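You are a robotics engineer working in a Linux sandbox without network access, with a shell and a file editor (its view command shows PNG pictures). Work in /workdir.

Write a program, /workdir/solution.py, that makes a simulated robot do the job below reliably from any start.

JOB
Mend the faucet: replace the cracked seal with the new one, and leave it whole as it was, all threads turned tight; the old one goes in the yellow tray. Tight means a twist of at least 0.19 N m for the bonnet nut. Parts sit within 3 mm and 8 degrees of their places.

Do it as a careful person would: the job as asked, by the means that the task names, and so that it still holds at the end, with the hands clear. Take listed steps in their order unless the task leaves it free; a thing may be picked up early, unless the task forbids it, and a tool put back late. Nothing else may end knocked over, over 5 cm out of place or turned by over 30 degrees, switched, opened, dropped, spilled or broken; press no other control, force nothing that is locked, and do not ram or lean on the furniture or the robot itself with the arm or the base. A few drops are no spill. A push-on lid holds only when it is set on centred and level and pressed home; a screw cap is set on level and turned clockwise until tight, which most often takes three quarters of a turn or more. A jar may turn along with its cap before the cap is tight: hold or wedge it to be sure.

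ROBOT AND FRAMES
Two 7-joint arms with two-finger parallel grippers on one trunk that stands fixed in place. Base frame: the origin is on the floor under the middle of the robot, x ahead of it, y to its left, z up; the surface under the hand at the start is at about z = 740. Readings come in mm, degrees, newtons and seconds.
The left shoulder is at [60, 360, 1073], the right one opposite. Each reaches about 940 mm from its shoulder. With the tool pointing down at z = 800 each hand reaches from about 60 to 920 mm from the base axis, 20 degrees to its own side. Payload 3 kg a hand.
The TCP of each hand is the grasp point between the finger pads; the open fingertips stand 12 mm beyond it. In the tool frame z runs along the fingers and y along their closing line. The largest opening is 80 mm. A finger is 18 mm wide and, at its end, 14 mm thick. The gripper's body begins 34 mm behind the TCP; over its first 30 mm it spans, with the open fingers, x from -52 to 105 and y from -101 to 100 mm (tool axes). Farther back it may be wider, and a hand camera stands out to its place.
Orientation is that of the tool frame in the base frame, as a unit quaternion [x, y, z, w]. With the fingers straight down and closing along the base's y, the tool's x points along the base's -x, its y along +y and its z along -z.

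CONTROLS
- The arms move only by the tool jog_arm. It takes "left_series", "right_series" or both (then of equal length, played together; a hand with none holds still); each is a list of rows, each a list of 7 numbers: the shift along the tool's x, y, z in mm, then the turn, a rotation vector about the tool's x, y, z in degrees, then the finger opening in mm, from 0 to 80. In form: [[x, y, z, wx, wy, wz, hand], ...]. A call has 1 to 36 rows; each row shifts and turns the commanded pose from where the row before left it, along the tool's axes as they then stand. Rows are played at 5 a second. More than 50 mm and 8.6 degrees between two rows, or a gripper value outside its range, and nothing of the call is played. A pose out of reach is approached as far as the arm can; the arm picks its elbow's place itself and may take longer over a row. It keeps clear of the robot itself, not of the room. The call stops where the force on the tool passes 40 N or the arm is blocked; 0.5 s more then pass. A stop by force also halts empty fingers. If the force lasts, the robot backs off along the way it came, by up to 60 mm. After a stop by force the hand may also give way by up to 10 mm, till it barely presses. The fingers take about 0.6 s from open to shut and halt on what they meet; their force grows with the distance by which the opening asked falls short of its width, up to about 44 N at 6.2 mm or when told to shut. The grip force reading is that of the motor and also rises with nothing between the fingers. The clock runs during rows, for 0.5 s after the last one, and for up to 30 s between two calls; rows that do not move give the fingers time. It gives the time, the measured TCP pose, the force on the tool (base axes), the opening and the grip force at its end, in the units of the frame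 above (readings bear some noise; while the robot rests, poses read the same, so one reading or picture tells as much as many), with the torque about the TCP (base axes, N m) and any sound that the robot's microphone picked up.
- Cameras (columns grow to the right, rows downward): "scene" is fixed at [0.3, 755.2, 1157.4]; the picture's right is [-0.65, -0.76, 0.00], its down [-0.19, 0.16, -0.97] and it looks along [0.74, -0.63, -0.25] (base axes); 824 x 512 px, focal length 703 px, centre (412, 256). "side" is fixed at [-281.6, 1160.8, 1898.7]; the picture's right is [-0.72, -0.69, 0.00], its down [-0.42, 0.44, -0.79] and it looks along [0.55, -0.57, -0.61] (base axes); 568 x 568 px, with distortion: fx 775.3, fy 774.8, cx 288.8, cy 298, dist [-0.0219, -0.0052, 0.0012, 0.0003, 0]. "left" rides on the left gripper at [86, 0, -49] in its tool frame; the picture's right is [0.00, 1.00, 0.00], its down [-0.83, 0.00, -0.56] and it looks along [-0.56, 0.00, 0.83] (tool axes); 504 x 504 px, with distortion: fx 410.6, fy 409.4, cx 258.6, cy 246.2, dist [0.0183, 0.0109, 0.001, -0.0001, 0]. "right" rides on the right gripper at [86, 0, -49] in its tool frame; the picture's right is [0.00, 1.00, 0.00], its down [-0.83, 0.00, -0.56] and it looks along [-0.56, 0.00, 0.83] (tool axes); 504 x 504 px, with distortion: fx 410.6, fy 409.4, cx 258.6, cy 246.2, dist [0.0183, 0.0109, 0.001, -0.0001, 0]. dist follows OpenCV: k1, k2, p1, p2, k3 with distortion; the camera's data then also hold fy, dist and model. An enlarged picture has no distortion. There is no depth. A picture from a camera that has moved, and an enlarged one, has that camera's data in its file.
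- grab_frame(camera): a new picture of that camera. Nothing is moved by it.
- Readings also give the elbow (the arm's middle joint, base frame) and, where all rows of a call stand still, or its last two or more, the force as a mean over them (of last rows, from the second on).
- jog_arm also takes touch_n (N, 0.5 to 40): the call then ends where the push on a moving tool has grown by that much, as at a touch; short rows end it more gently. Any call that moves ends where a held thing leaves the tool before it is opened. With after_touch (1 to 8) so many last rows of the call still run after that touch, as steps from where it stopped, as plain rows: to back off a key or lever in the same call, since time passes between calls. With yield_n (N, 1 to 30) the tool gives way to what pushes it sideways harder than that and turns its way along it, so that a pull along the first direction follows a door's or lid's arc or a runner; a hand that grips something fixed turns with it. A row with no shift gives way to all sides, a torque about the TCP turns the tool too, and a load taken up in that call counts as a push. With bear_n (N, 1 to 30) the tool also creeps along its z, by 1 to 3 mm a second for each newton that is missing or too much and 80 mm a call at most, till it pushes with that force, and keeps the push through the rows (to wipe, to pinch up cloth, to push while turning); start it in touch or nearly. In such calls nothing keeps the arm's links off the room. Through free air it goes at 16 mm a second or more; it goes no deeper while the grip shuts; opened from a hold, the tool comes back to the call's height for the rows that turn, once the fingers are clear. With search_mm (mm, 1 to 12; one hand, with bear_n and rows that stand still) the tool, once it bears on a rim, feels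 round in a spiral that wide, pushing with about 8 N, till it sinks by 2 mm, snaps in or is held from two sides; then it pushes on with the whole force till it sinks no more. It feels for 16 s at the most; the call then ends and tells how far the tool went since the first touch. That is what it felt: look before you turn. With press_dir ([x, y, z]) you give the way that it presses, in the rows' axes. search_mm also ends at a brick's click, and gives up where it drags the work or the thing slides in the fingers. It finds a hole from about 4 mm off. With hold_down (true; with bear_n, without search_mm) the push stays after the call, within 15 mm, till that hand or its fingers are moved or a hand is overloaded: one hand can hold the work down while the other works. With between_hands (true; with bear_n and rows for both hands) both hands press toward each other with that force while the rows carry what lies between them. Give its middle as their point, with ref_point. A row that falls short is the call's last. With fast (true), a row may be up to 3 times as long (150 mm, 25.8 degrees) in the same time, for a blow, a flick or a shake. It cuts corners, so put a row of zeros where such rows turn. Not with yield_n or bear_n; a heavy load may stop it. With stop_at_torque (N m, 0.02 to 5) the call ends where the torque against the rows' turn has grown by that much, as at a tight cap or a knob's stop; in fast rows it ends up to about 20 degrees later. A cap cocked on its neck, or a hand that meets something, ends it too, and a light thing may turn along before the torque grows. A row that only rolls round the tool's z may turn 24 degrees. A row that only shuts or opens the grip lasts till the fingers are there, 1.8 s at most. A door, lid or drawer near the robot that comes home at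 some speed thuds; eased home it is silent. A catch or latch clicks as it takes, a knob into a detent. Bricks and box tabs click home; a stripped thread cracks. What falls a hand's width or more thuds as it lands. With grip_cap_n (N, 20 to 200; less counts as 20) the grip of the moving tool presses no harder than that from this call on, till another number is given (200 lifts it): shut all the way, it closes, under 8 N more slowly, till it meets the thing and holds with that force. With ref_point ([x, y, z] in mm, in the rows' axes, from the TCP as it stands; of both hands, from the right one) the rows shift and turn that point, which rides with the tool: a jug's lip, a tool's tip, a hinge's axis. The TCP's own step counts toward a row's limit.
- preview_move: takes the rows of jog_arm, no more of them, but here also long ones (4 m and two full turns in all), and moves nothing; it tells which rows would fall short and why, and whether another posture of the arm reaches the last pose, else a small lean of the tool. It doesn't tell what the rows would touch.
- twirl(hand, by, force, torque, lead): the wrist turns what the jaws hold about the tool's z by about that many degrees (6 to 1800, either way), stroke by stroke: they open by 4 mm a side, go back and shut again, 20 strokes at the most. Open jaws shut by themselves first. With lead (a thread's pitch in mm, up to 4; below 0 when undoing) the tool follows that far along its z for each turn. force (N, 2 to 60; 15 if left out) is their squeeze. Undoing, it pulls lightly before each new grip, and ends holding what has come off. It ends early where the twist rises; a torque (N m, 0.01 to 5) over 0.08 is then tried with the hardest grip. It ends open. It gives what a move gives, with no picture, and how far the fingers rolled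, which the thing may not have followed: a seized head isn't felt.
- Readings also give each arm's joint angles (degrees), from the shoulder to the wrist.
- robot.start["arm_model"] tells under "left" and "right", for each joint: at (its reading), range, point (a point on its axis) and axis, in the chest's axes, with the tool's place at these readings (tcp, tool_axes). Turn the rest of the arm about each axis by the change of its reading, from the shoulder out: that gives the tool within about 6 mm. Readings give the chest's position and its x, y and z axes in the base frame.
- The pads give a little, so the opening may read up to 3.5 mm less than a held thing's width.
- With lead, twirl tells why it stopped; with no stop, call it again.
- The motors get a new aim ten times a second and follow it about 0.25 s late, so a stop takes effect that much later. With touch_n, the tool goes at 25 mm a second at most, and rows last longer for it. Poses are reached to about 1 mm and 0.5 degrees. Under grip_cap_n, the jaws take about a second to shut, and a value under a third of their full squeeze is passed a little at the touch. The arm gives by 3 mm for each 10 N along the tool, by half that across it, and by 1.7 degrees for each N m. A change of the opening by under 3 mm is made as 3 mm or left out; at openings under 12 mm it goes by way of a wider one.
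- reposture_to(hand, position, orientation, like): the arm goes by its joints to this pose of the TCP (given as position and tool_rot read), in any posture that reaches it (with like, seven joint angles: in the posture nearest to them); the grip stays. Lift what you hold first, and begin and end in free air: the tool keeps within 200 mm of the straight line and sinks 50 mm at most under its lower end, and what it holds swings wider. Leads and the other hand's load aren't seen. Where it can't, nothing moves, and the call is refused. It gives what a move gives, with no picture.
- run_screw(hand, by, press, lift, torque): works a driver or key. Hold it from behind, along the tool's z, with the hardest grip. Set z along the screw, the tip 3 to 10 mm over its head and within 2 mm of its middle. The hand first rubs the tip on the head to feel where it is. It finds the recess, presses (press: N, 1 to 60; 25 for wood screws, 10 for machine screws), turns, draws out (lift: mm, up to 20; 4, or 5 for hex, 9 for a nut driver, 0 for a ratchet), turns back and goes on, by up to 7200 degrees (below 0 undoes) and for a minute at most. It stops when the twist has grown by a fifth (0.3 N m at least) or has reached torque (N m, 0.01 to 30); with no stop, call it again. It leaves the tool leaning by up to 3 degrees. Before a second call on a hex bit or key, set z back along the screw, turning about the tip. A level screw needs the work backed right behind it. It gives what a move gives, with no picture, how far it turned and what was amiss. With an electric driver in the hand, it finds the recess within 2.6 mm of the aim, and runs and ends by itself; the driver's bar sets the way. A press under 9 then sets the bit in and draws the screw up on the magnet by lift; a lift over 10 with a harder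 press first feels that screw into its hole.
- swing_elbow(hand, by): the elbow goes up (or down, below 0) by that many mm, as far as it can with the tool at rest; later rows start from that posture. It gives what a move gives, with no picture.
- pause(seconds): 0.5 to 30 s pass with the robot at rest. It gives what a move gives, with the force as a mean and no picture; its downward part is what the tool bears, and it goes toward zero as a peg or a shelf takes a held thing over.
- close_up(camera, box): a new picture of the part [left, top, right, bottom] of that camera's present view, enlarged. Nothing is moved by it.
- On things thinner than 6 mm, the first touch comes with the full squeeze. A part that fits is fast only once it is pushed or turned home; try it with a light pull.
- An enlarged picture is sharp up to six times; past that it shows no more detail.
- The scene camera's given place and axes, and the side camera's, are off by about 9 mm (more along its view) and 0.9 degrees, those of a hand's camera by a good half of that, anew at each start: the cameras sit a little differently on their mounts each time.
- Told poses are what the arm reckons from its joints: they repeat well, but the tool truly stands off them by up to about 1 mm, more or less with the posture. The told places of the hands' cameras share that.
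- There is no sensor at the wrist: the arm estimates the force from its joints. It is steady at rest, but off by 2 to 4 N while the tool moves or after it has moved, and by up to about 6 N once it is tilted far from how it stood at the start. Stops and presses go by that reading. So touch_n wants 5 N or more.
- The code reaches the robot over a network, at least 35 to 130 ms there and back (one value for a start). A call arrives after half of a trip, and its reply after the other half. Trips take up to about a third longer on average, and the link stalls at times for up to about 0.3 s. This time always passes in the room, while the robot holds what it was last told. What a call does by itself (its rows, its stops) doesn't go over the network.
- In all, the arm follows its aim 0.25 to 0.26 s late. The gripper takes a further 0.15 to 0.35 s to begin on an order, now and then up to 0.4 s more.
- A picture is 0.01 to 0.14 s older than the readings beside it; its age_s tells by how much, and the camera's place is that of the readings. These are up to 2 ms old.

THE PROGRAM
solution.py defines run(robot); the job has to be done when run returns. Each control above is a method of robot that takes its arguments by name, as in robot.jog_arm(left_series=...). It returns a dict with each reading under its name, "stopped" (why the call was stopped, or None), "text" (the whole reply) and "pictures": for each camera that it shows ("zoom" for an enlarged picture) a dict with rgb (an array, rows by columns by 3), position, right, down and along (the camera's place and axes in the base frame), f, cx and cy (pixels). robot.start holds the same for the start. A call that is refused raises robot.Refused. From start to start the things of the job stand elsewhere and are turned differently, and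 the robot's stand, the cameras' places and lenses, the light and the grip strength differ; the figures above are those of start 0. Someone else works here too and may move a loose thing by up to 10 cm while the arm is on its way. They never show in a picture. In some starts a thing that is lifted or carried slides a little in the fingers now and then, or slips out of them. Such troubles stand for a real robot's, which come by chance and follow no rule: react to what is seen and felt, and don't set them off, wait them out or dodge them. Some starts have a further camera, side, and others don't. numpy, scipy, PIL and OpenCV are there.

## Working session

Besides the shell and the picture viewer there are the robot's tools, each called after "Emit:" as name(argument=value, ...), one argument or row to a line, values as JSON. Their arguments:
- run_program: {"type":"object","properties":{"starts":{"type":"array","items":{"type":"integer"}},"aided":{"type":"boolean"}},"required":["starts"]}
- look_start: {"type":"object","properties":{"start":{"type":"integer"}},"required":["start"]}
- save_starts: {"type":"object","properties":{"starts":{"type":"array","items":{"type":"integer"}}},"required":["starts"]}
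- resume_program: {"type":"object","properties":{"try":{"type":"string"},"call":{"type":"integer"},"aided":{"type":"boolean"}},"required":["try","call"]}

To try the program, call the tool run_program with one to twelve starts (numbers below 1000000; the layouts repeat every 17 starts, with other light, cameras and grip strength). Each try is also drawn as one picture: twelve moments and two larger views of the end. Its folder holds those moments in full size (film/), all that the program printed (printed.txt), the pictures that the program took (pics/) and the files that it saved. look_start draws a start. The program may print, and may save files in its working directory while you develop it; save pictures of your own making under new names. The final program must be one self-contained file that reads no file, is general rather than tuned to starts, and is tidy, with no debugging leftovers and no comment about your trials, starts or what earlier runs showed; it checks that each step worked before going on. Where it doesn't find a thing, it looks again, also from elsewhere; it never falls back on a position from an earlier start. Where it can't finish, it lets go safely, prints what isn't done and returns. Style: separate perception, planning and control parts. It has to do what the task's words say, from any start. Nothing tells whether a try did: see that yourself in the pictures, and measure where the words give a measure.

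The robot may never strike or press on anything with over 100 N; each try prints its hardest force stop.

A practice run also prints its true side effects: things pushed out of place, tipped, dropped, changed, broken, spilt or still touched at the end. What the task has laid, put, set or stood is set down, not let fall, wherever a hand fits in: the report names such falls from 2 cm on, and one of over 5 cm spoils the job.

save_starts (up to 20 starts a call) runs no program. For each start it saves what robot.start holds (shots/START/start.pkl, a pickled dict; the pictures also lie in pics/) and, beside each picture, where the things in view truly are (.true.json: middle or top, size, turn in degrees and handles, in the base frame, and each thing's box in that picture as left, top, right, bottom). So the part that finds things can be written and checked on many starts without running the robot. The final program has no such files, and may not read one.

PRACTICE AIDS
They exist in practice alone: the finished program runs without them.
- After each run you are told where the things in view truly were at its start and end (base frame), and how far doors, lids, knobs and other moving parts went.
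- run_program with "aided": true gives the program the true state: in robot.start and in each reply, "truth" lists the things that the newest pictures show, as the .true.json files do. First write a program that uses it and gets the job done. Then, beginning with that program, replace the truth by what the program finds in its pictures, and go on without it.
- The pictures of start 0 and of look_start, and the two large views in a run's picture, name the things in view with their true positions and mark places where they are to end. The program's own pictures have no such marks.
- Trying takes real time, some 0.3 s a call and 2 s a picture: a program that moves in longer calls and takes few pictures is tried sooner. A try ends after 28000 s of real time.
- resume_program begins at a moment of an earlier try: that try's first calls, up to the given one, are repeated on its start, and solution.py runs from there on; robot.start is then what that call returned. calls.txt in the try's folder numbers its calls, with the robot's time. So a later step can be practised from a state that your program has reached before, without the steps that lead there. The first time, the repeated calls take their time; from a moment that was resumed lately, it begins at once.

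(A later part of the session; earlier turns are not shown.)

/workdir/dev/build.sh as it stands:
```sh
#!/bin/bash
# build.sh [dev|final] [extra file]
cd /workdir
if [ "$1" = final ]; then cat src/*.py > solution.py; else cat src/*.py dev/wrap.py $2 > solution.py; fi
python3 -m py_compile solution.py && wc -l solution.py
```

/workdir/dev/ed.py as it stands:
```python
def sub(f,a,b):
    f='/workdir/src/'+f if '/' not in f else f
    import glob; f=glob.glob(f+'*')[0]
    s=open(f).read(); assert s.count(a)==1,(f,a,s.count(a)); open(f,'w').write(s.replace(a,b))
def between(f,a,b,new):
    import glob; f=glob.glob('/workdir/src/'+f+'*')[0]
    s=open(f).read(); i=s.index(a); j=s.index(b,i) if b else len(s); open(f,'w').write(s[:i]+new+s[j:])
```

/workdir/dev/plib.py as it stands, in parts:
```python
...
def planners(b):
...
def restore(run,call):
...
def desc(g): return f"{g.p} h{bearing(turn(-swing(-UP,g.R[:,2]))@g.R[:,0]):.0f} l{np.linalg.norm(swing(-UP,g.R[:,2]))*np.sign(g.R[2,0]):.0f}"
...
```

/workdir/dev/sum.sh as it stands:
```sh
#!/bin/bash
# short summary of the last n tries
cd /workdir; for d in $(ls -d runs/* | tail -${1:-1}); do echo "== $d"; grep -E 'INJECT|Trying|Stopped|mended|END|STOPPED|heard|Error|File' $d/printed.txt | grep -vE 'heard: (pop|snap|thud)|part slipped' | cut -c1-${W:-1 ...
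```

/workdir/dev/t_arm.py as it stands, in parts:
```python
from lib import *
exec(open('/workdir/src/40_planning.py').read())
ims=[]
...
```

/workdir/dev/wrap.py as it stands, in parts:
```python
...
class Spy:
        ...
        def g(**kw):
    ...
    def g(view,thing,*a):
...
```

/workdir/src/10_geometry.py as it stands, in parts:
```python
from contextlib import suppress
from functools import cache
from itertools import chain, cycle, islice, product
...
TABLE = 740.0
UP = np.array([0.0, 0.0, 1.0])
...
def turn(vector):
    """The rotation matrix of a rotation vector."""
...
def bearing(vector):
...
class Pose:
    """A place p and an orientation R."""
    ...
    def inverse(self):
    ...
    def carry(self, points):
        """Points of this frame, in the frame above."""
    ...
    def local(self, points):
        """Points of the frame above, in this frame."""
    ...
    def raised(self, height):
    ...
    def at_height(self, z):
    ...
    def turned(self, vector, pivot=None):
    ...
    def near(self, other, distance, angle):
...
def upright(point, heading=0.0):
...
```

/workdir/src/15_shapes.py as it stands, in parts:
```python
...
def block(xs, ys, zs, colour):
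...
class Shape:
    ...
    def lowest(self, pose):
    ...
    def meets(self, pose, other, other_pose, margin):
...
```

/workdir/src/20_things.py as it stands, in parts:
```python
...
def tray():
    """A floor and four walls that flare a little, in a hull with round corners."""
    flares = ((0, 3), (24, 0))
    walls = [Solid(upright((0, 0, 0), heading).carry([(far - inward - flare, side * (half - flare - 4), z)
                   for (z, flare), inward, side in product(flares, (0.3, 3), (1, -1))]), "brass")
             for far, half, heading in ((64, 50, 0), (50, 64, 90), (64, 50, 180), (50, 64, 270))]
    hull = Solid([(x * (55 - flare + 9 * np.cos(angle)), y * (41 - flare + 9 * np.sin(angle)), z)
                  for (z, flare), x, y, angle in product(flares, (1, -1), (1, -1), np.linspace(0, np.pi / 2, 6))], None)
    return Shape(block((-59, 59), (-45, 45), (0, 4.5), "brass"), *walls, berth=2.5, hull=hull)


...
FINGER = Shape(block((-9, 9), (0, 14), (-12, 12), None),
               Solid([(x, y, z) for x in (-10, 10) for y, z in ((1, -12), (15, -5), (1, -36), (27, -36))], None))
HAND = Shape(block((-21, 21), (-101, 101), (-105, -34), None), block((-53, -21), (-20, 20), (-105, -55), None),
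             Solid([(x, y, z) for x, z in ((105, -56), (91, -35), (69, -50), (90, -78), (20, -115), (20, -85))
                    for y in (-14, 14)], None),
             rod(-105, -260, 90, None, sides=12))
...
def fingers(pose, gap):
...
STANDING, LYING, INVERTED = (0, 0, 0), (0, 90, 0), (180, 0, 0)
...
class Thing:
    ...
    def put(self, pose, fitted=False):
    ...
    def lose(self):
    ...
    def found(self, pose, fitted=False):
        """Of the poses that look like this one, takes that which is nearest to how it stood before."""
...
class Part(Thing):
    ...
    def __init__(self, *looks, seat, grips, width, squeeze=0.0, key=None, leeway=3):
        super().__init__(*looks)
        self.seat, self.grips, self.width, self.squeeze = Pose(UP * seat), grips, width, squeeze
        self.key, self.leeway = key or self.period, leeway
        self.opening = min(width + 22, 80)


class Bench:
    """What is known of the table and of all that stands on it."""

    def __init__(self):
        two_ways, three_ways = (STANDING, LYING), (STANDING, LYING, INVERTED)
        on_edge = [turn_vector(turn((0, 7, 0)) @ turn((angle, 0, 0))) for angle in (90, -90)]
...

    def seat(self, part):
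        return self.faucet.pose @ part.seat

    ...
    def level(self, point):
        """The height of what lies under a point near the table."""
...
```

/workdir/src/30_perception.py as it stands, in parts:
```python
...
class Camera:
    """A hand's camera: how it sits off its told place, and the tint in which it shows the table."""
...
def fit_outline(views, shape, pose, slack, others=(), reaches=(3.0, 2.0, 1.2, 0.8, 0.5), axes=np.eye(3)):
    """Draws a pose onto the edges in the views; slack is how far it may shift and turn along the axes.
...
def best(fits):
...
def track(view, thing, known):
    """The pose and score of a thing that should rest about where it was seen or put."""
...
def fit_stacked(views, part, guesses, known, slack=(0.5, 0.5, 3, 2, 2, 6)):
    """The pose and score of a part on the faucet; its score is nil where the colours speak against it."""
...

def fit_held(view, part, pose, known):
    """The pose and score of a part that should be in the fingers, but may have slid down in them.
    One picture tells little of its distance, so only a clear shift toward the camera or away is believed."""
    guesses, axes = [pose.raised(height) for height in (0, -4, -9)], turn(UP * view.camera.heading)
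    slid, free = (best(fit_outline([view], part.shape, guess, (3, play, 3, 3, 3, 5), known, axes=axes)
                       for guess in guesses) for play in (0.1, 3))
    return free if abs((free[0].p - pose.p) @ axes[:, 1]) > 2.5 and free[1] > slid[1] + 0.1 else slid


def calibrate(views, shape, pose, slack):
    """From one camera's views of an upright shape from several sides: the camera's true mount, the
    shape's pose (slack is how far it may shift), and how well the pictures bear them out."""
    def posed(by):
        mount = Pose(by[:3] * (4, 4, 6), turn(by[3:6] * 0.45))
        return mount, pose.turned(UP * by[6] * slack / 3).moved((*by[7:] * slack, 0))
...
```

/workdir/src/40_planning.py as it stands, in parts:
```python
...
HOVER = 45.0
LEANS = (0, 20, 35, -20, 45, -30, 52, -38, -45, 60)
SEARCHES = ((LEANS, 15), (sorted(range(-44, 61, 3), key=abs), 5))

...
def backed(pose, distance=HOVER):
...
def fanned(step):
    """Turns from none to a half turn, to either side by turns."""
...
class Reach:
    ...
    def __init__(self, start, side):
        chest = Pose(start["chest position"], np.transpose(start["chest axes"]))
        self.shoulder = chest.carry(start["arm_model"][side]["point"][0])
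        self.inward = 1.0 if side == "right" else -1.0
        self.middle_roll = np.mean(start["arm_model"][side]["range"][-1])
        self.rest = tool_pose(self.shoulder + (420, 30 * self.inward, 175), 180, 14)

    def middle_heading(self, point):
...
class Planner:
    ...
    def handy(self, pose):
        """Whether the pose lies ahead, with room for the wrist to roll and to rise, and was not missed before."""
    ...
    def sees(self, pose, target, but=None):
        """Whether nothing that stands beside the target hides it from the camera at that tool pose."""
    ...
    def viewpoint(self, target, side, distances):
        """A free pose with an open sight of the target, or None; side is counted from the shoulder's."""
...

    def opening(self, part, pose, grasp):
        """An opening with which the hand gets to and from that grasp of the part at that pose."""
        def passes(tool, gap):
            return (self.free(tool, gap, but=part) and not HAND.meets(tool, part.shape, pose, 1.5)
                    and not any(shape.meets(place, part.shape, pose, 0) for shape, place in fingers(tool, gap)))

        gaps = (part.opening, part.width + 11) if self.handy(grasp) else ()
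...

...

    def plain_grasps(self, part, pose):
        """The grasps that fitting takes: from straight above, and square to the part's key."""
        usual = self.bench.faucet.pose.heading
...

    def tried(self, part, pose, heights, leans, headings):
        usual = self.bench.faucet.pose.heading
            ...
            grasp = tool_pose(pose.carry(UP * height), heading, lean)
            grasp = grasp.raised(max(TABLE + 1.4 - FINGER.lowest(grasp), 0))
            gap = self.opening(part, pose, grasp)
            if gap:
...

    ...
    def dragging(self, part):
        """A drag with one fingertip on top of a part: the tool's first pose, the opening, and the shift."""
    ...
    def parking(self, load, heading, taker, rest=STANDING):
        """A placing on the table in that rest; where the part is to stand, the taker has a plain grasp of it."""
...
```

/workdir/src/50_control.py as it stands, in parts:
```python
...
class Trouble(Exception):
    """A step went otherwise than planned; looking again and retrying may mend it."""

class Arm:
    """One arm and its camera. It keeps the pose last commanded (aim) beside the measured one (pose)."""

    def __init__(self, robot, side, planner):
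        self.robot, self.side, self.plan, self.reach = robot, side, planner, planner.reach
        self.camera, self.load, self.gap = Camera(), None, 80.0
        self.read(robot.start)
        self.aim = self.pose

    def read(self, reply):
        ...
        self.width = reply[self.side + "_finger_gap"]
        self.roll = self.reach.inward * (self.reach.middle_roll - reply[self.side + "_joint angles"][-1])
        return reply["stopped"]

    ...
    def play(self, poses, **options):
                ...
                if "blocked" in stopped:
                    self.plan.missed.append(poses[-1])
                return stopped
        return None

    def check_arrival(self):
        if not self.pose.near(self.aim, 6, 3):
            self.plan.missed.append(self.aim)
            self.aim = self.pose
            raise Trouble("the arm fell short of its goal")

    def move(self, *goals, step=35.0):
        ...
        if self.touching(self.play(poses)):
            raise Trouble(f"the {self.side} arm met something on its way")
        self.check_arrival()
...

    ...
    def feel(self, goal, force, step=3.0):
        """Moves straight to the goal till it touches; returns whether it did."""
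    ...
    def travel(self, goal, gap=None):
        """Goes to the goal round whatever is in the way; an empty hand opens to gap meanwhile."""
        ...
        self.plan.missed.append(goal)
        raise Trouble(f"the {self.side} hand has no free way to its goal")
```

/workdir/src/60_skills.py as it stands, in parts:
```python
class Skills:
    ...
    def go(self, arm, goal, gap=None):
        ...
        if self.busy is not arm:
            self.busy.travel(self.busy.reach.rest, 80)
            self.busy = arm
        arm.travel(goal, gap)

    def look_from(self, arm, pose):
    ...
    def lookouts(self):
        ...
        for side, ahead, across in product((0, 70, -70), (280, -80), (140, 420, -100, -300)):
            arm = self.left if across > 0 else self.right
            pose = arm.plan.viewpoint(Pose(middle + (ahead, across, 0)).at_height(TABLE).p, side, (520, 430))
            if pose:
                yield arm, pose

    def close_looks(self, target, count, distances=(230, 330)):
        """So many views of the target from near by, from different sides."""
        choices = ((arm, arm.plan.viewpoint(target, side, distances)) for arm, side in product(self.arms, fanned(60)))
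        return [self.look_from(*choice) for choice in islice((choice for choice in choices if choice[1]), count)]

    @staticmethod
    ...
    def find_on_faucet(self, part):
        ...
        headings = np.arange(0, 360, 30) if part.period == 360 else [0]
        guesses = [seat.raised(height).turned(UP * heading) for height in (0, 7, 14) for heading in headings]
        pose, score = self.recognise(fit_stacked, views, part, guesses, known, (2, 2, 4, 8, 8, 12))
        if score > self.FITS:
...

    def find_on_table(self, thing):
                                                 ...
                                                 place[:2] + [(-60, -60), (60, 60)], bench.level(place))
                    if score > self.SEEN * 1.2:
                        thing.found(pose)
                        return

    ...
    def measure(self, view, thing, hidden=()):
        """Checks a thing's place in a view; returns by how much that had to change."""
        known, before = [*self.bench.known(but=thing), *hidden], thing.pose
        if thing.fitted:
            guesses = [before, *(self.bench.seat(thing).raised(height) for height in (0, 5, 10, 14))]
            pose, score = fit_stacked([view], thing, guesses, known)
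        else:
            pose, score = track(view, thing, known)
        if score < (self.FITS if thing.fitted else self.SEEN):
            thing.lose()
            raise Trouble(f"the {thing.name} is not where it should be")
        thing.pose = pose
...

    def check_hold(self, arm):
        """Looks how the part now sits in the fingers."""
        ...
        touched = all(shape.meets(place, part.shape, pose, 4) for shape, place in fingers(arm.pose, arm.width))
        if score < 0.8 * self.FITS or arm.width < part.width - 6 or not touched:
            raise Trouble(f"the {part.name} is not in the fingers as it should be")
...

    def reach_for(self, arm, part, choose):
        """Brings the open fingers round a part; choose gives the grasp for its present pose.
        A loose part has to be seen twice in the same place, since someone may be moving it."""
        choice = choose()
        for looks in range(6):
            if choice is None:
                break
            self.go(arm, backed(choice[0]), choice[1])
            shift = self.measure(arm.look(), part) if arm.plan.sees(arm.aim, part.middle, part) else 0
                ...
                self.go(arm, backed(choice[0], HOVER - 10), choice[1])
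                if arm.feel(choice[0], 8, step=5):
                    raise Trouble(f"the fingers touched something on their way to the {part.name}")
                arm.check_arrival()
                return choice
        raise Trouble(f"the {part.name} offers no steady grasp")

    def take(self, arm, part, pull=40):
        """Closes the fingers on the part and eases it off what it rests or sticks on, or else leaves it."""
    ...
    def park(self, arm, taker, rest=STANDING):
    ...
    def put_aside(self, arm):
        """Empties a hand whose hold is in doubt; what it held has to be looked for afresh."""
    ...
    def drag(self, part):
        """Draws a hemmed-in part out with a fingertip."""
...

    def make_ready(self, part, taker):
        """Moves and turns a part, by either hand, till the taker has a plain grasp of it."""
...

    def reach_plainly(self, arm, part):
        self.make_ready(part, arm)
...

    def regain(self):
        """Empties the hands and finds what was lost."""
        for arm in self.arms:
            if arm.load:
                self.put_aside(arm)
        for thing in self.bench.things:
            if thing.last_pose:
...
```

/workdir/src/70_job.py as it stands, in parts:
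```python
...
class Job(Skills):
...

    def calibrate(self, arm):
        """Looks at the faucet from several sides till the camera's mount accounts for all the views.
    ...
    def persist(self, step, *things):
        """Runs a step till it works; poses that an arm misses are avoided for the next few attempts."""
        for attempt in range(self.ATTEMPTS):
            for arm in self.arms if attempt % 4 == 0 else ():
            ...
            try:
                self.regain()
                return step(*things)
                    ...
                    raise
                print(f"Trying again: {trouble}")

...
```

```bash
cd /workdir/dev && python3 - <<'EOF'
from ed import *
# ---- things
sub('20_things','block((-59, 59), (-45, 45), (0, 4.5), "brass")','block((-59, 59), (-45, 45), (0, 0.5), "brass")')
sub('20_things','''        self.opening = min(width + 22, 80)
''','''        self.opening = min(width + 22, 80)

    def perches(self, seat):
        """The poses in which it may have stopped on its way down to the seat; a soft part may also tip."""
        tips = product((-40, -20, 20, 40), seat.R.T[:2]) if self.squeeze else ()
        return [*(seat.raised(height) for height in (0, 5, 10, 14)),
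                *(seat.raised(9).turned(axis * angle, seat.carry(UP * 13)) for angle, axis in tips)]
''')
sub('20_things','''    def seat(self, part):
''','''    def loose_near(self, point, distance):
        """The parts that lie about within that distance of a point."""
        return [part for part in self.parts if part.pose and not part.fitted
                and np.linalg.norm((part.middle - point)[:2]) < distance]

    def seat(self, part):
''')
# ---- perception
between('30_perception','def fit_held(','def calibrate(','''def fit_held(view, part, pose, known):
    """The pose and score of a part that should be in the fingers, but may have slid down in them. One picture
    tells little of its distance: only a hard part's clear shift toward the camera or away is believed."""
    def fit(play):
        return best(fit_outline([view], part.shape, pose.raised(height), (3, play, 3, 3, 3, 5), known, axes=axes)
                    for height in (0, -4, -9))

    axes = turn(UP * view.camera.heading)
    slid = fit(0.1)
    free = slid if part.squeeze else fit(3)
    return free if abs((free[0].p - pose.p) @ axes[:, 1]) > 2.5 and free[1] > slid[1] + 0.1 else slid


''')
# ---- planning
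sub('40_planning','SEARCHES = ((LEANS, 15), (sorted(range(-44, 61, 3), key=abs), 5))',
 '''# The leans, the step between headings and the clearance with which grasps are sought, ever more closely.
UPRIGHT = ([0], 15, 1.5)
SEARCHES = ((LEANS, 15, 7), (LEANS, 15, 1.5), (sorted(range(-44, 61, 3), key=abs), 5, 1.5))''')
sub('40_planning','''        self.middle_roll = np.mean(start["arm_model"][side]["range"][-1])
''','''        self.middle_roll = np.mean(start["arm_model"][side]["range"][-1])
        self.posture = list(start["arm_model"][side]["at"])
''')
between('40_planning','    def opening(','    def plain_grasps','''    def opening(self, part, pose, grasp, clearance=1.5):
        """An opening with which the hand gets to and from that grasp of the part at that pose."""
        def passes(tool, gap):
            return (self.free(tool, gap, margin=clearance, but=part) and not HAND.meets(tool, part.shape, pose, 1.5)
                    and not any(shape.meets(place, part.shape, pose, 0) for shape, place in fingers(tool, gap)))

        gaps = (part.opening, part.width + 11) if self.handy(grasp) else ()
        return next((gap for gap in gaps if all(passes(backed(grasp, back), gap) for back in (0, 20, HOVER))), None)

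    def grasps(self, part, pose, leans=LEANS, step=15, clearance=1.5):
        """The free grasps of a part at that pose, each with its opening, the easiest first."""
        axis, usual = pose.R[:, 2], self.bench.faucet.pose.heading
        if abs(axis[2]) < 0.9:
            headings = bearing(axis) + fanned(180)
        else:
            headings = pose.heading + fanned(90) if part is self.bench.handle else usual + fanned(step)
        if part.fitted:
            leans, headings = [0], [*headings, *(bearing(axis) + fanned(180))]
        return self.tried(part, pose, part.grips, leans, headings, clearance)

''')
sub('40_planning','def tried(self, part, pose, heights, leans, headings):','def tried(self, part, pose, heights, leans, headings, clearance=1.5):')
sub('40_planning','''            grasp = grasp.raised(max(TABLE + 1.4 - FINGER.lowest(grasp), 0))
            gap = self.opening(part, pose, grasp)''','''            grasp = grasp.raised(max(self.bench.level(grasp.p) + 1.4 - FINGER.lowest(grasp), 0))
            gap = self.opening(part, pose, grasp, clearance)''')
# ---- control
sub('50_control','''        self.camera, self.load, self.gap = Camera(), None, 80.0
''','''        self.camera, self.load, self.gap, self.astray = Camera(), None, 80.0, False
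''')
sub('50_control','''        self.roll = self.reach.inward * (self.reach.middle_roll - reply[self.side + "_joint angles"][-1])
''','''        _, _, upper_twist, _, lower_twist, bend, roll = reply[self.side + "_joint angles"]
        self.roll = self.reach.inward * (self.reach.middle_roll - roll)
        self.contorted = abs(upper_twist) > 65 or abs(lower_twist) > 90 or bend < -10
''')
sub('50_control','''                    self.plan.missed.append(poses[-1])
                return stopped
        return None

    def check_arrival(self):
        if not self.pose.near(self.aim, 6, 3):
            self.plan.missed.append(self.aim)
            self.aim = self.pose
            raise''','''                    self.miss(poses[-1])
                return stopped
        return None

    def miss(self, goal):
        """Notes a goal that the arm did not reach; the goal is to blame unless the posture is."""
        self.aim, self.astray = self.pose, True
        if not self.contorted:
            self.plan.missed.append(goal)

    def check_arrival(self):
        if not self.pose.near(self.aim, 6, 3):
            self.miss(self.aim)
            raise''')
sub('50_control','''        raise Trouble(f"the {self.side} hand has no free way to its goal")
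''','''        raise Trouble(f"the {self.side} hand has no free way to its goal")

    def retire(self):
        """Goes to the rest pose, and by its joints into the posture that it began with.
        A contorted arm may not get through a turn of the tool, so it rises as it is."""
        rest = self.reach.rest
        high = Pose((self.aim.p + rest.p) / 2, self.aim.R).at_height(rest.p[2] - 150)
        for goal in (high, self.aim.raised(150)) if self.contorted else (rest, high):
            with suppress(Trouble):
                self.travel(goal, None if self.load else 80)
                break
        if self.pose.p[2] < TABLE + 200:
            raise Trouble(f"the {self.side} hand does not get clear of the table")
        self.read(self.robot.reposture_to(hand=self.side, position=rest.p.tolist(), like=self.reach.posture,
                                          orientation=Rotation.from_matrix(rest.R).as_quat().tolist()))
        self.aim, self.astray = self.pose, False
''')
# ---- skills
sub('60_skills','''            self.busy.travel(self.busy.reach.rest, 80)
            self.busy = arm''','''            self.busy.retire()
            self.busy = arm''')
sub('60_skills','''            arm = self.left if across > 0 else self.right
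            pose = arm.plan.viewpoint(Pose(middle + (ahead, across, 0)).at_height(TABLE).p, side, (520, 430))
            if pose:
                yield arm, pose
''','''            yield from islice(self.viewpoints(Pose(middle + (ahead, across, 0)).at_height(TABLE).p,
                                              [side], (520, 430)), 1)

    def viewpoints(self, target, sides, distances):
        choices = ((arm, arm.plan.viewpoint(target, side, distances)) for arm, side in product(self.arms, sides))
        return (choice for choice in choices if choice[1])
''')
sub('60_skills','''        choices = ((arm, arm.plan.viewpoint(target, side, distances)) for arm, side in product(self.arms, fanned(60)))
        return [self.look_from(*choice) for choice in islice((choice for choice in choices if choice[1]), count)]
''','''        return [self.look_from(*choice) for choice in islice(self.viewpoints(target, fanned(60), distances), count)]
''')
sub('60_skills','''        guesses = [seat.raised(height).turned(UP * heading) for height in (0, 7, 14) for heading in headings]
''','''        guesses = [pose.turned(UP * heading) for pose in part.perches(seat) for heading in headings]
''')
sub('60_skills','''                    if score > self.SEEN * 1.2:
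                        thing.found(pose)''','''                    agrees = pose and np.linalg.norm(pose.carry(thing.shape.middle) - place) < 8
                    if score > self.SEEN * (0.8 if agrees else 1.2):
                        thing.found(pose)''')
between('60_skills','''        if thing.fitted:
            guesses''','''            thing.lose()
            raise Trouble(f"the {thing.name} is not where''','''        if thing.fitted:
            pose, score = fit_stacked([view], thing, [before, *thing.perches(self.bench.seat(thing))], known)
        else:
            pose, score = track(view, thing, known)
        if score < (self.FITS if thing.fitted else self.SEEN / 2 if pose.near(before, 3, 5) else self.SEEN):
''')
sub('60_skills','if score < 0.8 * self.FITS or arm.width','if score < self.FITS * (1 if part.squeeze else 0.8) or arm.width')
sub('60_skills','''                if arm.feel(choice[0], 8, step=5):
                    raise''','''                if arm.feel(choice[0], 8, step=5):
                    self.look_round(arm)
                    arm.plan.missed += [] if part.fitted else [choice[0]]
                    raise''')
sub('60_skills','''    def check_hold(self, arm):''','''    def look_round(self, arm):
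        """Checks the places of the loose parts round a hand that has met something."""
        for part in self.bench.loose_near(arm.pose.p, 160):
            for view in self.close_looks(part.middle, 1):
                with suppress(Trouble):
                    self.measure(view, part)

    def check_hold(self, arm):''')
between('60_skills','    def make_ready(','    def reach_plainly','''    def shift(self, part, taker, searches=(UPRIGHT,), rests=(STANDING,)):
        """Sets a part down at a clear spot, in the first way that either hand can; returns whether one can."""
        def choose():
            return next(((grasp, gap) for grasp, gap in arm.plan.grasps(part, part.pose, *search) if arm.plan.parking(
                (part, grasp.inverse() @ part.pose), grasp.heading, taker.plan, rest)), None)

        for search, rest, arm in product(searches, rests, self.arms):
            if choose():
                self.reach_for(arm, part, choose)
                self.take(arm, part)
                self.park(arm, taker, rest)
                return True
        return False

    def make_ready(self, part, taker):
        """Moves and turns a part, or the parts that crowd it, till the taker has a plain grasp of it."""
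        crowd = (other for other in self.bench.loose_near(part.middle, 110) if other is not part
                 and not any(any(arm.plan.grasps(part, part.pose, *UPRIGHT)) for arm in self.arms))
        for _ in range(6):
            if any(taker.plan.plain_grasps(part, part.pose)):
                return
            if not (self.shift(part, taker) or any(self.shift(other, self.left) for other in crowd)
                    or self.shift(part, taker, SEARCHES, part.rests)):
                self.drag(part)
        raise Trouble(f"the {part.name} does not come to stand within reach")

''')
sub('60_skills','''        """Empties the hands and finds what was lost."""
        for arm in self.arms:
            if arm.load:
                self.put_aside(arm)
''','''        """Straightens and empties the busy arm, and finds what was lost."""
        arm = self.busy
        if arm.contorted or arm.astray and not arm.load:
            arm.retire()
        if arm.load:
            self.put_aside(arm)
''')
sub('70_job','''            self.busy.travel(self.busy.reach.rest, 80)''','''            self.busy.retire()''')
EOF
cd ..; sed -i 's/^from functools import cache/from functools import cache/' src/10_geometry.py; dev/build.sh dev dev/stress.py
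```

```text
1791 solution.py
```

```bash
cd /workdir/dev && python3 - <<'EOF'
from ed import *
sub('50_control','''class Arm:''','''class Bump(Trouble):
    """An arm met something that it did not expect."""


class Arm:''')
sub('50_control','raise Trouble(f"the {self.side} arm met something on its way")','raise Bump(f"the {self.side} arm met something on its way")')
between('60_skills','    def look_round(','    def check_hold','''    def verify(self, thing):
        for view in self.close_looks(thing.middle, 1):
            self.measure(view, thing)

''')
sub('60_skills','''                    self.look_round(arm)
                    arm.plan.missed += [] if part.fitted else [choice[0]]
                    raise Trouble(''','''                    arm.plan.missed += [] if part.fitted else [choice[0]]
                    raise Bump(''')
sub('60_skills','''        choice = choose()
        for looks in range(6):''','''        choice = choose()
        if choice and not arm.plan.sees(backed(choice[0]), part.middle, part):
            self.verify(part)
            choice = choose()
        for looks in range(6):''')
sub('60_skills','''        for view in self.close_looks(part.middle, 1):
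            self.measure(view, part)

    def shift''','''        self.verify(part)

    def shift''')
sub('60_skills','''    def regain(self):
        """Straightens and empties the busy arm, and finds what was lost."""
        arm = self.busy
''','''    def regain(self, bumped):
        """Straightens and empties the busy arm, checks what it may have bumped, and finds what was lost."""
        arm = self.busy
        suspects = self.bench.loose_near(arm.pose.p, 160) if bumped else ()
''')
sub('60_skills','''            self.put_aside(arm)
        for thing in self.bench.things:''','''            self.put_aside(arm)
        for part in suspects:
            with suppress(Trouble):
                self.verify(part)
        for thing in self.bench.things:''')
sub('70_job','''        for attempt in range(self.ATTEMPTS):''','''        bumped = False
        for attempt in range(self.ATTEMPTS):''')
sub('70_job','self.regain()','self.regain(bumped)')
sub('70_job','''                print(f"Trying again: {trouble}")''','''                bumped = isinstance(trouble, Bump)
                print(f"Trying again: {trouble}")''')
EOF
cat > t_tray2.py <<'EOF'
from plib import *
b,c=restore('059_start12',int(sys.argv[1])); L,R=planners(b)
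s=b.new_seal
for xy in [(614,-126),(620,-130),(670,-150),(640,-185)]:
    s.put(upright((*xy,744.5),20)); print(xy,b.tray.pose.local(s.pose.p))
    for P,n in((L,'L'),(R,'R')):
        t=time.time(); g=next(P.grasps(s,s.pose,*SEARCHES[1]),None); print(n,'grasp',g and desc(g[0]),round(time.time()-t,1),end=' | ')
        t=time.time(); d=P.dragging(s); print('drag',d and (desc(d[0]),d[2]),round(time.time()-t,1),flush=True)
o=b.old_seal; print([desc(g) for g,_ in islice(R.grasps(o,o.pose,*UPRIGHT),3)])
EOF
ls ../runs/059_start12/ | grep state; python3 t_tray2.py $(ls ../runs/059_start12/ | grep state | tail -1 | tr -dc 0-9)
```

```text
state_025.pkl
state_047.pkl
state_063.pkl
state_104.pkl
state_119.pkl
state_139.pkl
(614, -126) [-31.1  24.3   4.2]
L grasp None 0.2 | drag None 0.0
R grasp None 0.2 | drag None 0.0
(620, -130) [-24.6  21.1   4.2]
L grasp None 0.2 | drag None 0.0
R grasp None 0.2 | drag None 0.0
(670, -150) [27.4  7.3  4. ]
L grasp None 0.1 | drag None 0.0
R grasp None 0.2 | drag None 0.0
(640, -185) [  1.9 -31.1   3.9]
L grasp None 0.1 | drag None 0.0
R grasp None 0.2 | drag None 0.0
['[ 641.3 -154.8  758.3] h90 l0', '[ 641.3 -154.8  758.3] h105 l0', '[ 641.3 -154.8  758.3] h120 l0']
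```

```bash
cd /workdir/dev && sed -i 's/^s=b.new_seal/s=b.new_seal; b.old_seal.put(upright((450,-200,740)))/; s/for xy in .*/for xy in [tuple(b.tray.pose.carry((x,y,0))[:2].round()) for x,y in ((-31,24),(40,-26),(0,26),(41,0),(20,10))]:/; /^o=b.old/d' t_tray2.py; python3 t_tray2.py 139
```

```text
(np.float64(614.0), np.float64(-126.0)) [-31.1  24.3   4.2]
L grasp None 0.2 | drag ('[630.1 -81.8 768.7] h-20 l0', array([ 21.7, -12.5,   0. ])) 0.0
R grasp None 0.2 | drag ('[ 614.  -173.   768.7] h0 l0', array([ 21.7, -12.5,   0. ])) 0.0
(np.float64(678.0), np.float64(-185.0)) [ 39.6 -26.5   3.8]
L grasp None 0.1 | drag ('[ 678.  -138.   768.7] h0 l0', array([-22.6,  38.9,   0. ])) 0.6
R grasp None 0.2 | drag ('[ 678.  -138.   768.7] h0 l0', array([-22.6,  38.9,   0. ])) 0.9
(np.float64(645.0), np.float64(-128.0)) [-0.1 26.1  4.2]
L grasp [ 645. -128.  758.] h90 l0 0.0 | drag ('[ 645.  -175.   768.7] h0 l0', array([-21.6, -12.5,   0. ])) 0.4
R grasp [ 645. -128.  758.] h-105 l0 0.0 | drag ('[ 645.  -175.   768.7] h0 l0', array([-21.6, -12.5,   0. ])) 0.5
(np.float64(683.0), np.float64(-159.0)) [41.4 -0.1  3.9]
L grasp [ 683.  -159.   760.3] h-105 l20 0.0 | drag ('[ 683.  -112.   768.7] h0 l0', array([-25.,  -0.,   0.])) 0.4
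R grasp [ 683.  -159.   760.3] h-105 l20 0.1 | drag ('[ 683.  -112.   768.7] h0 l0', array([-25.,  -0.,   0.])) 0.5
(np.float64(663.0), np.float64(-146.0)) [20.  10.4  4. ]
L grasp [ 663. -146.  758.] h120 l0 0.0 | drag ('[663.  -99.  768.7] h0 l0', array([-21.7,  12.5,   0. ])) 0.2
R grasp [ 663. -146.  758.] h120 l0 0.0 | drag ('[663.  -99.  768.7] h0 l0', array([-21.7,  12.5,   0. ])) 0.3
```

```bash
cd /workdir && dev/build.sh dev dev/stress.py
```

```text
1799 solution.py
```

Emit:
run_program(
  starts=[2,3,4,7,12,15,16,11],
  aided=true,
)

```text
start 2: the program ran to its end; ended at 785 s after 280 calls; force stops 0; side effects: none; picture: runs/060_start2/film.png
truly, at the start (base frame, mm): new seal middle [646.0, -20.0, 744.0], turned 36.0 degrees; faucet handle middle [720.0, 157.0, 936.0], turned -90.0 degrees; trim sleeve middle [720.0, 120.0, 879.0], turned -90.0 degrees; scrap top [757.0, -102.0, 744.0], turned -171.0 degrees; yellow tray middle [757.0, -102.0, 752.0], turned -171.0 degrees
truly, at the end (base frame, mm): new seal middle [720.0, 120.0, 860.0], turned 90.0 degrees; faucet handle middle [720.0, 157.0, 936.0], turned -89.0 degrees; trim sleeve middle [720.0, 120.0, 879.0], turned -90.0 degrees; cracked seal middle [729.0, -106.0, 748.0], turned -174.0 degrees; scrap top [756.0, -102.0, 744.0], turned -171.0 degrees

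start 3: the program ran to its end; ended at 1022 s after 393 calls; force stops 0; side effects: none; picture: runs/060_start3/film.png
truly, at the start (base frame, mm): new seal middle [623.0, -60.0, 744.0], turned -166.0 degrees; faucet handle middle [670.0, 107.0, 936.0], turned -90.0 degrees; trim sleeve middle [670.0, 70.0, 879.0], turned -90.0 degrees; scrap top [808.0, -88.0, 744.0], turned -152.0 degrees
truly, at the end (base frame, mm): new seal middle [670.0, 70.0, 860.0], turned -90.0 degrees; faucet cartridge middle [670.0, 70.0, 899.0], turned -91.0 degrees; faucet handle middle [491.0, 99.0, 757.0], turned -59.0 degrees; bonnet nut middle [670.0, 70.0, 876.0], turned 74.0 degrees; trim sleeve middle [521.0, 285.0, 768.0], turned -126.0 degrees; cracked seal middle [791.0, -98.0, 748.0], turned -173.0 degrees; scrap top [808.0, -88.0, 744.0], turned -152.0 degrees

start 4: the program ran to its end; ended at 1207 s after 483 calls; force stops 0; side effects: mx worn was dropped, not set down; picture: runs/060_start4/film.png
truly, at the start (base frame, mm): new seal middle [553.0, 72.0, 744.0], turned 117.0 degrees; faucet handle middle [670.0, 57.0, 936.0], turned -90.0 degrees; trim sleeve middle [670.0, 20.0, 879.0], turned -90.0 degrees; scrap top [704.0, -174.0, 744.0], turned -71.0 degrees; faucet leaflet middle [756.0, 363.0, 873.0], turned -92.0 degrees; yellow tray middle [704.0, -174.0, 752.0], turned -71.0 degrees
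truly, at the end (base frame, mm): new seal middle [670.0, 20.0, 860.0], turned 90.0 degrees; faucet handle middle [669.0, 57.0, 936.0], turned -89.0 degrees; trim sleeve middle [670.0, 20.0, 879.0], turned -89.0 degrees; cracked seal middle [680.0, -136.0, 748.0], turned 77.0 degrees; scrap top [704.0, -175.0, 744.0], turned -71.0 degrees

start 7: the program ran to its end; ended at 824 s after 242 calls; force stops 0; side effects: mx worn was dropped, not set down; picture: runs/060_start7/film.png
truly, at the start (base frame, mm): new seal middle [711.0, -218.0, 744.0], turned 99.0 degrees; faucet handle middle [670.0, 7.0, 936.0], turned -90.0 degrees; trim sleeve middle [670.0, -30.0, 879.0], turned -90.0 degrees; scrap top [911.0, -172.0, 744.0], turned -102.0 degrees
truly, at the end (base frame, mm): new seal middle [711.0, -218.0, 744.0], turned 99.0 degrees; faucet cartridge middle [420.0, 140.0, 774.0], turned -90.0 degrees; pressure ring middle [420.0, 140.0, 775.0], turned -90.0 degrees; faucet handle middle [509.0, 19.0, 757.0], turned -90.0 degrees; bonnet nut middle [510.0, -160.0, 773.0], turned 17.0 degrees; trim sleeve middle [541.0, 199.0, 780.0], turned -90.0 degrees; cracked seal middle [882.0, -54.0, 744.0], turned 72.0 degrees; scrap top [912.0, -172.0, 744.0], turned -103.0 degrees

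start 12: the program ran to its end; ended at 1036 s after 407 calls; force stops 0; side effects: none; picture: runs/060_start12/film.png
truly, at the start (base frame, mm): new seal middle [773.0, -176.0, 744.0], turned 89.0 degrees; faucet handle middle [720.0, 57.0, 936.0], turned -90.0 degrees; trim sleeve middle [720.0, 20.0, 879.0], turned -90.0 degrees; scrap top [642.0, -156.0, 744.0], turned 174.0 degrees; yellow tray middle [642.0, -156.0, 752.0], turned 174.0 degrees
truly, at the end (base frame, mm): new seal middle [720.0, 20.0, 860.0], turned 89.0 degrees; faucet handle middle [720.0, 57.0, 936.0], turned -90.0 degrees; trim sleeve middle [720.0, 20.0, 879.0], turned -76.0 degrees; cracked seal middle [642.0, -154.0, 748.0], turned -41.0 degrees; scrap top [643.0, -157.0, 744.0], turned 174.0 degrees

start 15: the program ran to its end; ended at 882 s after 316 calls; force stops 0; side effects: none; picture: runs/060_start15/film.png
truly, at the start (base frame, mm): new seal middle [583.0, 227.0, 744.0], turned -148.0 degrees; faucet handle middle [670.0, 157.0, 936.0], turned -90.0 degrees; trim sleeve middle [670.0, 120.0, 879.0], turned -90.0 degrees; scrap top [849.0, -57.0, 744.0], turned -87.0 degrees
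truly, at the end (base frame, mm): new seal middle [670.0, 119.0, 860.0], turned 90.0 degrees; faucet handle middle [670.0, 157.0, 936.0], turned -89.0 degrees; trim sleeve middle [670.0, 120.0, 879.0], turned -90.0 degrees; cracked seal middle [834.0, -60.0, 748.0], turned 21.0 degrees; scrap top [847.0, -58.0, 744.0], turned -87.0 degrees

start 16: the program ran to its end; ended at 942 s after 309 calls; force stops 0; side effects: none; picture: runs/060_start16/film.png
truly, at the start (base frame, mm): new seal middle [863.0, 54.0, 744.0], turned -126.0 degrees; faucet handle middle [670.0, 107.0, 936.0], turned -90.0 degrees; trim sleeve middle [670.0, 70.0, 879.0], turned -90.0 degrees; scrap top [714.0, -170.0, 744.0], turned -57.0 degrees; yellow tray middle [714.0, -170.0, 752.0], turned -57.0 degrees
truly, at the end (base frame, mm):

start 11: the program ran to its end; ended at 1351 s after 652 calls; force stops 0; side effects: none; picture: runs/060_start11/film.png
truly, at the start (base frame, mm): new seal middle [501.0, -31.0, 744.0], turned 57.0 degrees; faucet handle middle [720.0, 157.0, 936.0], turned -90.0 degrees; trim sleeve middle [720.0, 120.0, 879.0], turned -90.0 degrees; scrap top [837.0, -91.0, 744.0], turned -16.0 degrees
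truly, at the end (base frame, mm): new seal middle [721.0, 120.0, 860.0], turned 90.0 degrees; faucet handle middle [720.0, 157.0, 936.0], turned -90.0 degrees; trim sleeve middle [720.0, 120.0, 879.0], turned -90.0 degrees; cracked seal middle [817.0, -86.0, 748.0], turned 169.0 degrees; scrap top [837.0, -91.0, 744.0], turned -16.0 degrees
```

```bash
cd /workdir; H=18 W=110 dev/sum.sh 8 | sed 's/^ *//; s/Trying again: /T: /'
```

```text
== runs/060_start11
1 INJECT handle (-101.5 -1.4 196.6) call 43
1 INJECT new seal (-192.4 -132.3 71.2) call 135
1 INJECT nut (-151.1 182.3 60.4) call 197
1 T: the nut does not come to stand within reach
1 INJECT nut (-181.8 181.7 34.9) call 404
1 T: the nut does not come to stand within reach
1 INJECT nut (-184.5 180.7 40.1) call 526
1 The faucet is mended.
1 END calls 652 t1351 cpu201 elbow-359.2
== runs/060_start12
1 INJECT handle (-0.3 -0.4 195.4) call 36
1 INJECT sleeve (0.3 1.1 106.7) call 68
1    STOPPED 87 stopped in row 13 (left hand): the held thing left the tool; the comma
1 INJECT nut (-51.2 96.7 158.2) call 109
1 INJECT cartridge (-1.3 -0.0 129.4) call 135
1 INJECT new seal (25.9 -190.2 60.3) call 192
1    STOPPED 333 stopped in row 10 (left hand): the held thing left the tool; the comma
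1 The faucet is mended.
1 END calls 407 t1036 cpu147 elbow-372.0
== runs/060_start15
1 INJECT handle (-129.9 -45.0 184.5) call 39
1 INJECT sleeve (0.7 0.2 106.5) call 57
1 INJECT nut (-0.3 0.8 203.3) call 93
1 INJECT nut (0.9 2.9 114.7) call 110
1 INJECT nut (0.8 0.2 118.3) call 127
1 The faucet is mended.
1 END calls 316 t882 cpu85 elbow-369.0
== runs/060_start16
1 T: the handle is not where it should be
1 INJECT cracked seal (-0.4 0.2 129.2) call 107
1 INJECT new seal (192.9 -16.8 95.6) call 147
1 INJECT new seal (192.6 -17.1 95.3) call 170
1 T: the new seal offers no steady grasp
1 INJECT new seal (169.7 -45.4 110.0) call 209
1 INJECT new seal (27.1 68.9 156.3) call 259
4 T: neither hand can get at the new seal
1 Stopped: neither hand can get at the new seal. Not done: put on the new seal, put on the cartridge, put on the
1 END calls 309 t942 cpu327 elbow-368.9
== runs/060_start2
1 INJECT cracked seal (0.5 -0.2 124.3) call 102
1 INJECT new seal (-74.2 -139.6 13.5) call 140
1 INJECT new seal (-70.7 -131.0 89.0) call 162
1 The faucet is mended.
1 END calls 280 t785 cpu108 elbow-363.9
== runs/060_start3
1 INJECT sleeve (-38.2 64.9 185.1) call 55
1 INJECT cartridge (-146.3 -105.0 55.9) call 111
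1 INJECT sleeve (-60.0 102.9 161.7) call 231
1 T: the sleeve offers no steady grasp
1 T: the sleeve is not in the fingers as it should be
1 INJECT sleeve (-161.0 249.1 38.0) call 311
5 T: the arm fell short of its goal
1 Stopped: the arm fell short of its goal. Not done: put on the sleeve, put on the handle, see that the cracked 
1 END calls 393 t1022 cpu127 elbow-359.9
== runs/060_start4
1 INJECT handle (0.5 -0.8 193.1) call 38
1 INJECT cartridge (0.1 -0.6 133.2) call 105
1 INJECT cracked seal (2.9 -20.3 139.7) call 139
1    STOPPED 168 stopped in row 2 (left hand): the held thing left the tool; the comman
1 INJECT cartridge (-254.8 275.0 13.4) call 196
1 INJECT cartridge (-7.9 8.6 141.6) call 218
3 T: the cartridge is not where it should be
1 T: the cartridge does not come to stand within reach
1    STOPPED 382 stopped in row 3 (left hand): it sank and bears again, or is held from two sides; the commanded
1 The faucet is mended.
1 END calls 483 t1207 cpu209 elbow-359.0
== runs/060_start7
1 INJECT cracked seal (-251.4 319.5 14.2) call 122
1 INJECT cracked seal (184.7 -96.0 177.8) call 148
7 T: neither hand can get at the cracked seal
1 Stopped: neither hand can get at the cracked seal. Not done: lay the cracked seal in the tray, put on the new 
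1 END calls 242 t824 cpu262 elbow-360.0
```

```bash
cd /workdir && p(){ grep -v '^\s*$' runs/$1/printed.txt | cut -c1-110; }; p 060_start11 | awk '/INJECT nut/{f=1} f' | grep -E 'feel|INJ|Try| id ' | grep -vE '>\([-0-9. ]*\) h-?[0-9]+ l[0-9]+ w4[67]\.[0-9]$' | head -24;  p 060_start11 | awk '/INJECT nut/{f=1} f' | grep -E 'trk|held' | head -16; echo; p 060_start3 | awk '/INJECT sleeve .-60/{f=1} f' | grep -v ' trk ' | head -48
```

```text
INJECT nut (-151.1 182.3 60.4) call 197
Trying again: the part slipped out of the fingers
  205 id nut s0.69 (588.6 304.7 762.6) h117 t90.4 E(1.9 0.4 -1.6) 4s
  209 id nut s0.74 (586.9 305.3 764.4) h126 t90.6 E(0.3 0.9 0.0) 6s
  215 feel l (-0.3 -0.6 35.6)>(-0.2 -0.2 0.1) h185 l0 w69.7
  222 feel l (0.5 0.0 15.3)>(0.5 -0.1 4.8) h185 l0 w46.5 touch
  232 feel l (-0.9 -0.9 35.0)>(-0.5 -0.3 -0.1) h5 l0 w70.4
  239 feel l (-0.8 -0.9 14.9)>(0.0 0.1 4.5) h5 l0 w46.5 touch
  249 feel l (0.6 -0.1 35.4)>(0.3 -0.0 -0.2) h5 l0 w70.4
  256 feel l (-0.1 -0.0 14.8)>(0.0 -0.0 3.9) h5 l0 w46.5 touch
  266 feel l (0.1 -0.4 35.4)>(-0.6 -0.2 0.2) h185 l0 w70.4
  273 feel l (-0.9 0.1 15.3)>(0.6 0.3 4.8) h185 l1 w46.5 touch
  283 feel l (0.4 -0.3 35.0)>(-0.2 -0.1 0.1) h5 l0 w70.4
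  290 feel l (-0.2 -0.2 14.2)>(0.5 -0.2 4.0) h5 l0 w46.5 touch
  300 feel l (-0.6 -0.4 34.4)>(0.5 0.2 -0.7) h185 l0 w70.4
  307 feel l (0.2 -0.0 15.2)>(0.3 0.7 4.4) h185 l0 w46.5 touch
Trying again: the nut does not come to stand within reach
  317 feel l (0.0 0.1 36.1)>(-0.5 0.4 -0.4) h6 l0 w70.4
  324 feel l (0.3 -0.3 14.8)>(0.1 -0.5 4.4) h6 l0 w46.5 touch
  334 feel l (-0.0 0.3 34.9)>(0.1 0.0 -0.0) h186 l0 w70.4
  341 feel l (0.1 -0.0 15.8)>(0.6 0.2 5.4) h186 l1 w46.5 touch
  351 feel l (0.3 -0.1 35.0)>(0.4 -0.2 -0.2) h186 l0 w70.4
  358 feel l (0.3 -0.4 15.3)>(0.1 -0.2 5.4) h186 l1 w46.5 touch
  368 feel l (-0.2 0.7 34.5)>(-0.6 0.3 0.0) h186 l0 w70.4
  211 trk nut s0.73 (587.8 305.1 763.5) h-85 t89.9 E(1.2 0.8 -0.4)
  213 trk nut s0.72 (587.8 305.1 763.4) h-85 t89.9 E(1.2 0.8 -0.5)
  218 held nut s0.76 (587.8 305.9 778.9) h-85 t89.7 E(1.2 1.7 0.1) mv(0.1 0.1 -0.0)
  220 held nut s0.75 (537.5 302.1 788.3) h-85 t90.1 E(0.8 1.1 0.3) mv(0.1 -0.3 -0.2)
  226 trk nut s0.73 (537.0 302.0 763.5) h-85 t89.9 E(1.4 0.9 -0.5)
  228 trk nut s0.64 (535.5 301.6 763.1) h-85 t90.1 E(-0.2 0.5 -1.0)
  230 trk nut s0.65 (535.7 301.8 763.2) h-85 t90.1 E(0.0 0.6 -0.8)
  235 held nut s0.85 (536.1 301.6 779.3) h-85 t90.4 E(-0.5 0.7 -0.9) mv(-0.0 0.2 -0.3)
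  237 held nut s0.85 (537.5 301.6 788.2) h-84 t89.9 E(-0.1 0.8 -0.8) mv(0.0 -0.4 -0.4)
  243 trk nut s0.67 (536.3 301.6 762.2) h-85 t90.0 E(-0.3 1.4 -0.8)
  245 trk nut s0.65 (536.6 301.5 762.3) h-85 t90.1 E(-0.1 1.2 -0.7)
  247 trk nut s0.66 (536.4 301.6 762.2) h-85 t90.1 E(-0.2 1.3 -0.8)
  252 held nut s0.81 (536.3 300.9 779.1) h-84 t90.1 E(-0.4 0.4 -1.0) mv(0.1 -1.0 0.4)
  254 held nut s0.86 (537.8 301.3 788.8) h-84 t90.2 E(0.1 0.6 -0.3) mv(-0.0 0.2 -0.0)
  260 trk nut s0.65 (537.1 302.3 763.4) h-85 t90.1 E(-0.5 1.3 -0.6)
  262 trk nut s0.65 (537.4 302.2 763.0) h-85 t90.1 E(-0.3 1.2 -1.0)

INJECT sleeve (-60.0 102.9 161.7) call 231
   231 heard: thud
Trying again: the part slipped out of the fingers
  239 id sleeve s0.62 (566.9 212.3 766.5) h82 t88.4 E(-1.0 1.2 -0.4)
  243 id sleeve s0.33 (501.9 251.4 766.8) h-53 t85.8 E(2.9 -0.8 1.8) tilt90 3s
Trying again: the sleeve offers no steady grasp
  251 feel l (-0.1 0.5 34.9)>(0.4 -0.1 0.3) h151 l0 w78.3
  253 feel l (0.0 -0.1 -15.6)>(0.3 -0.3 0.3) h151 l0 w53.9
  254 held sleeve s0.38 (504.9 248.1 784.7) h59 t91.3 E(6.3 -3.6 0.8) mv(0.8 1.4 -0.1)
  256 held sleeve s0.40 (505.5 315.3 792.9) h59 t90.1 E(7.0 -3.2 0.9) mv(0.1 0.3 0.1)
  258 feel l (-0.1 -0.1 15.2)>(0.4 -0.2 4.1) h151 l2 w53.9 touch
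  268 feel l (-0.3 0.2 34.4)>(0.2 0.3 -0.6) h150 l0 w77.7
  270 feel l (0.3 0.3 -16.6)>(-0.4 0.2 -0.2) h150 l0 w54.2
  271 held sleeve s0.40 (504.1 314.4 785.0) h59 t91.1 E(6.5 -4.2 0.2) mv(0.7 1.2 0.5)
  273 held sleeve s0.39 (504.7 315.6 793.3) h59 t89.9 E(7.2 -4.0 0.3) mv(-0.1 -0.3 -0.1)
  275 feel l (0.0 -0.3 14.5)>(0.8 -0.8 4.2) h150 l1 w53.9 touch
  285 feel l (-0.3 0.7 35.6)>(0.0 0.5 0.1) h148 l0 w78.0
  287 feel l (-0.1 0.4 -15.8)>(-0.1 0.1 -0.3) h148 l0 w54.8
  288 held sleeve s0.38 (503.4 312.3 785.1) h58 t91.7 E(6.2 -4.3 -0.1) mv(0.5 0.7 0.9)
  290 held sleeve s0.35 (506.2 317.3 793.4) h57 t90.3 E(6.0 -4.3 0.2) mv(0.2 0.3 -0.2)
Trying again: the sleeve is not in the fingers as it should be
  292 held sleeve s0.36 (506.1 317.4 793.3) h57 t90.3 E(6.9 -4.3 0.1) mv(0.3 0.4 -0.0)
  294 feel l (-0.5 0.2 46.1)>(0.2 0.2 15.6) h148 l2 w54.8 touch
  299 id sleeve s0.38 (505.4 324.3 767.0) h-60 t86.2 E(2.6 -1.1 1.7) tilt90
  303 id sleeve s0.39 (507.2 320.9 771.2) h-170 t92.8 E(5.3 -3.2 1.2) tilt90 4s
  309 feel l (-0.3 0.2 35.3)>(-0.1 0.1 -0.0) h148 l0 w78.0
INJECT sleeve (-161.0 249.1 38.0) call 311
  314 feel l (0.4 -0.4 11.8)>(0.3 -0.4 11.8) h148 l0 w53.9 touch
Trying again: the part slipped out of the fingers
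  319 id sleeve s0.59 (553.8 261.2 767.2) h10 t90.2 E(0.4 -0.1 -1.0)
  323 id sleeve s0.63 (553.4 260.9 767.5) h53 t90.0 E(0.0 -0.3 -0.5) 3s
  331 feel l (-15.1 11.8 29.2)>(-14.1 11.2 27.6) h-36 l35 w78.0
Trying again: the arm fell short of its goal
  343 feel l (-14.8 11.5 29.6)>(-14.2 11.4 28.0) h-36 l35 w78.0
Trying again: the arm fell short of its goal
  355 feel l (-14.7 12.3 29.3)>(-14.0 11.6 28.0) h-36 l35 w78.0
Trying again: the arm fell short of its goal
  367 feel l (-15.8 12.6 30.2)>(-12.4 10.9 25.2) h-36 l35 w78.0
Trying again: the arm fell short of its goal
Trying again: the arm fell short of its goal
  390 feel l (-15.0 11.8 29.5)>(-14.0 11.6 27.4) h-36 l35 w78.0
Stopped: the arm fell short of its goal. Not done: put on the sleeve, put on the handle, see that the cracked 
END calls 393 t1022 cpu127 elbow-359.9
```

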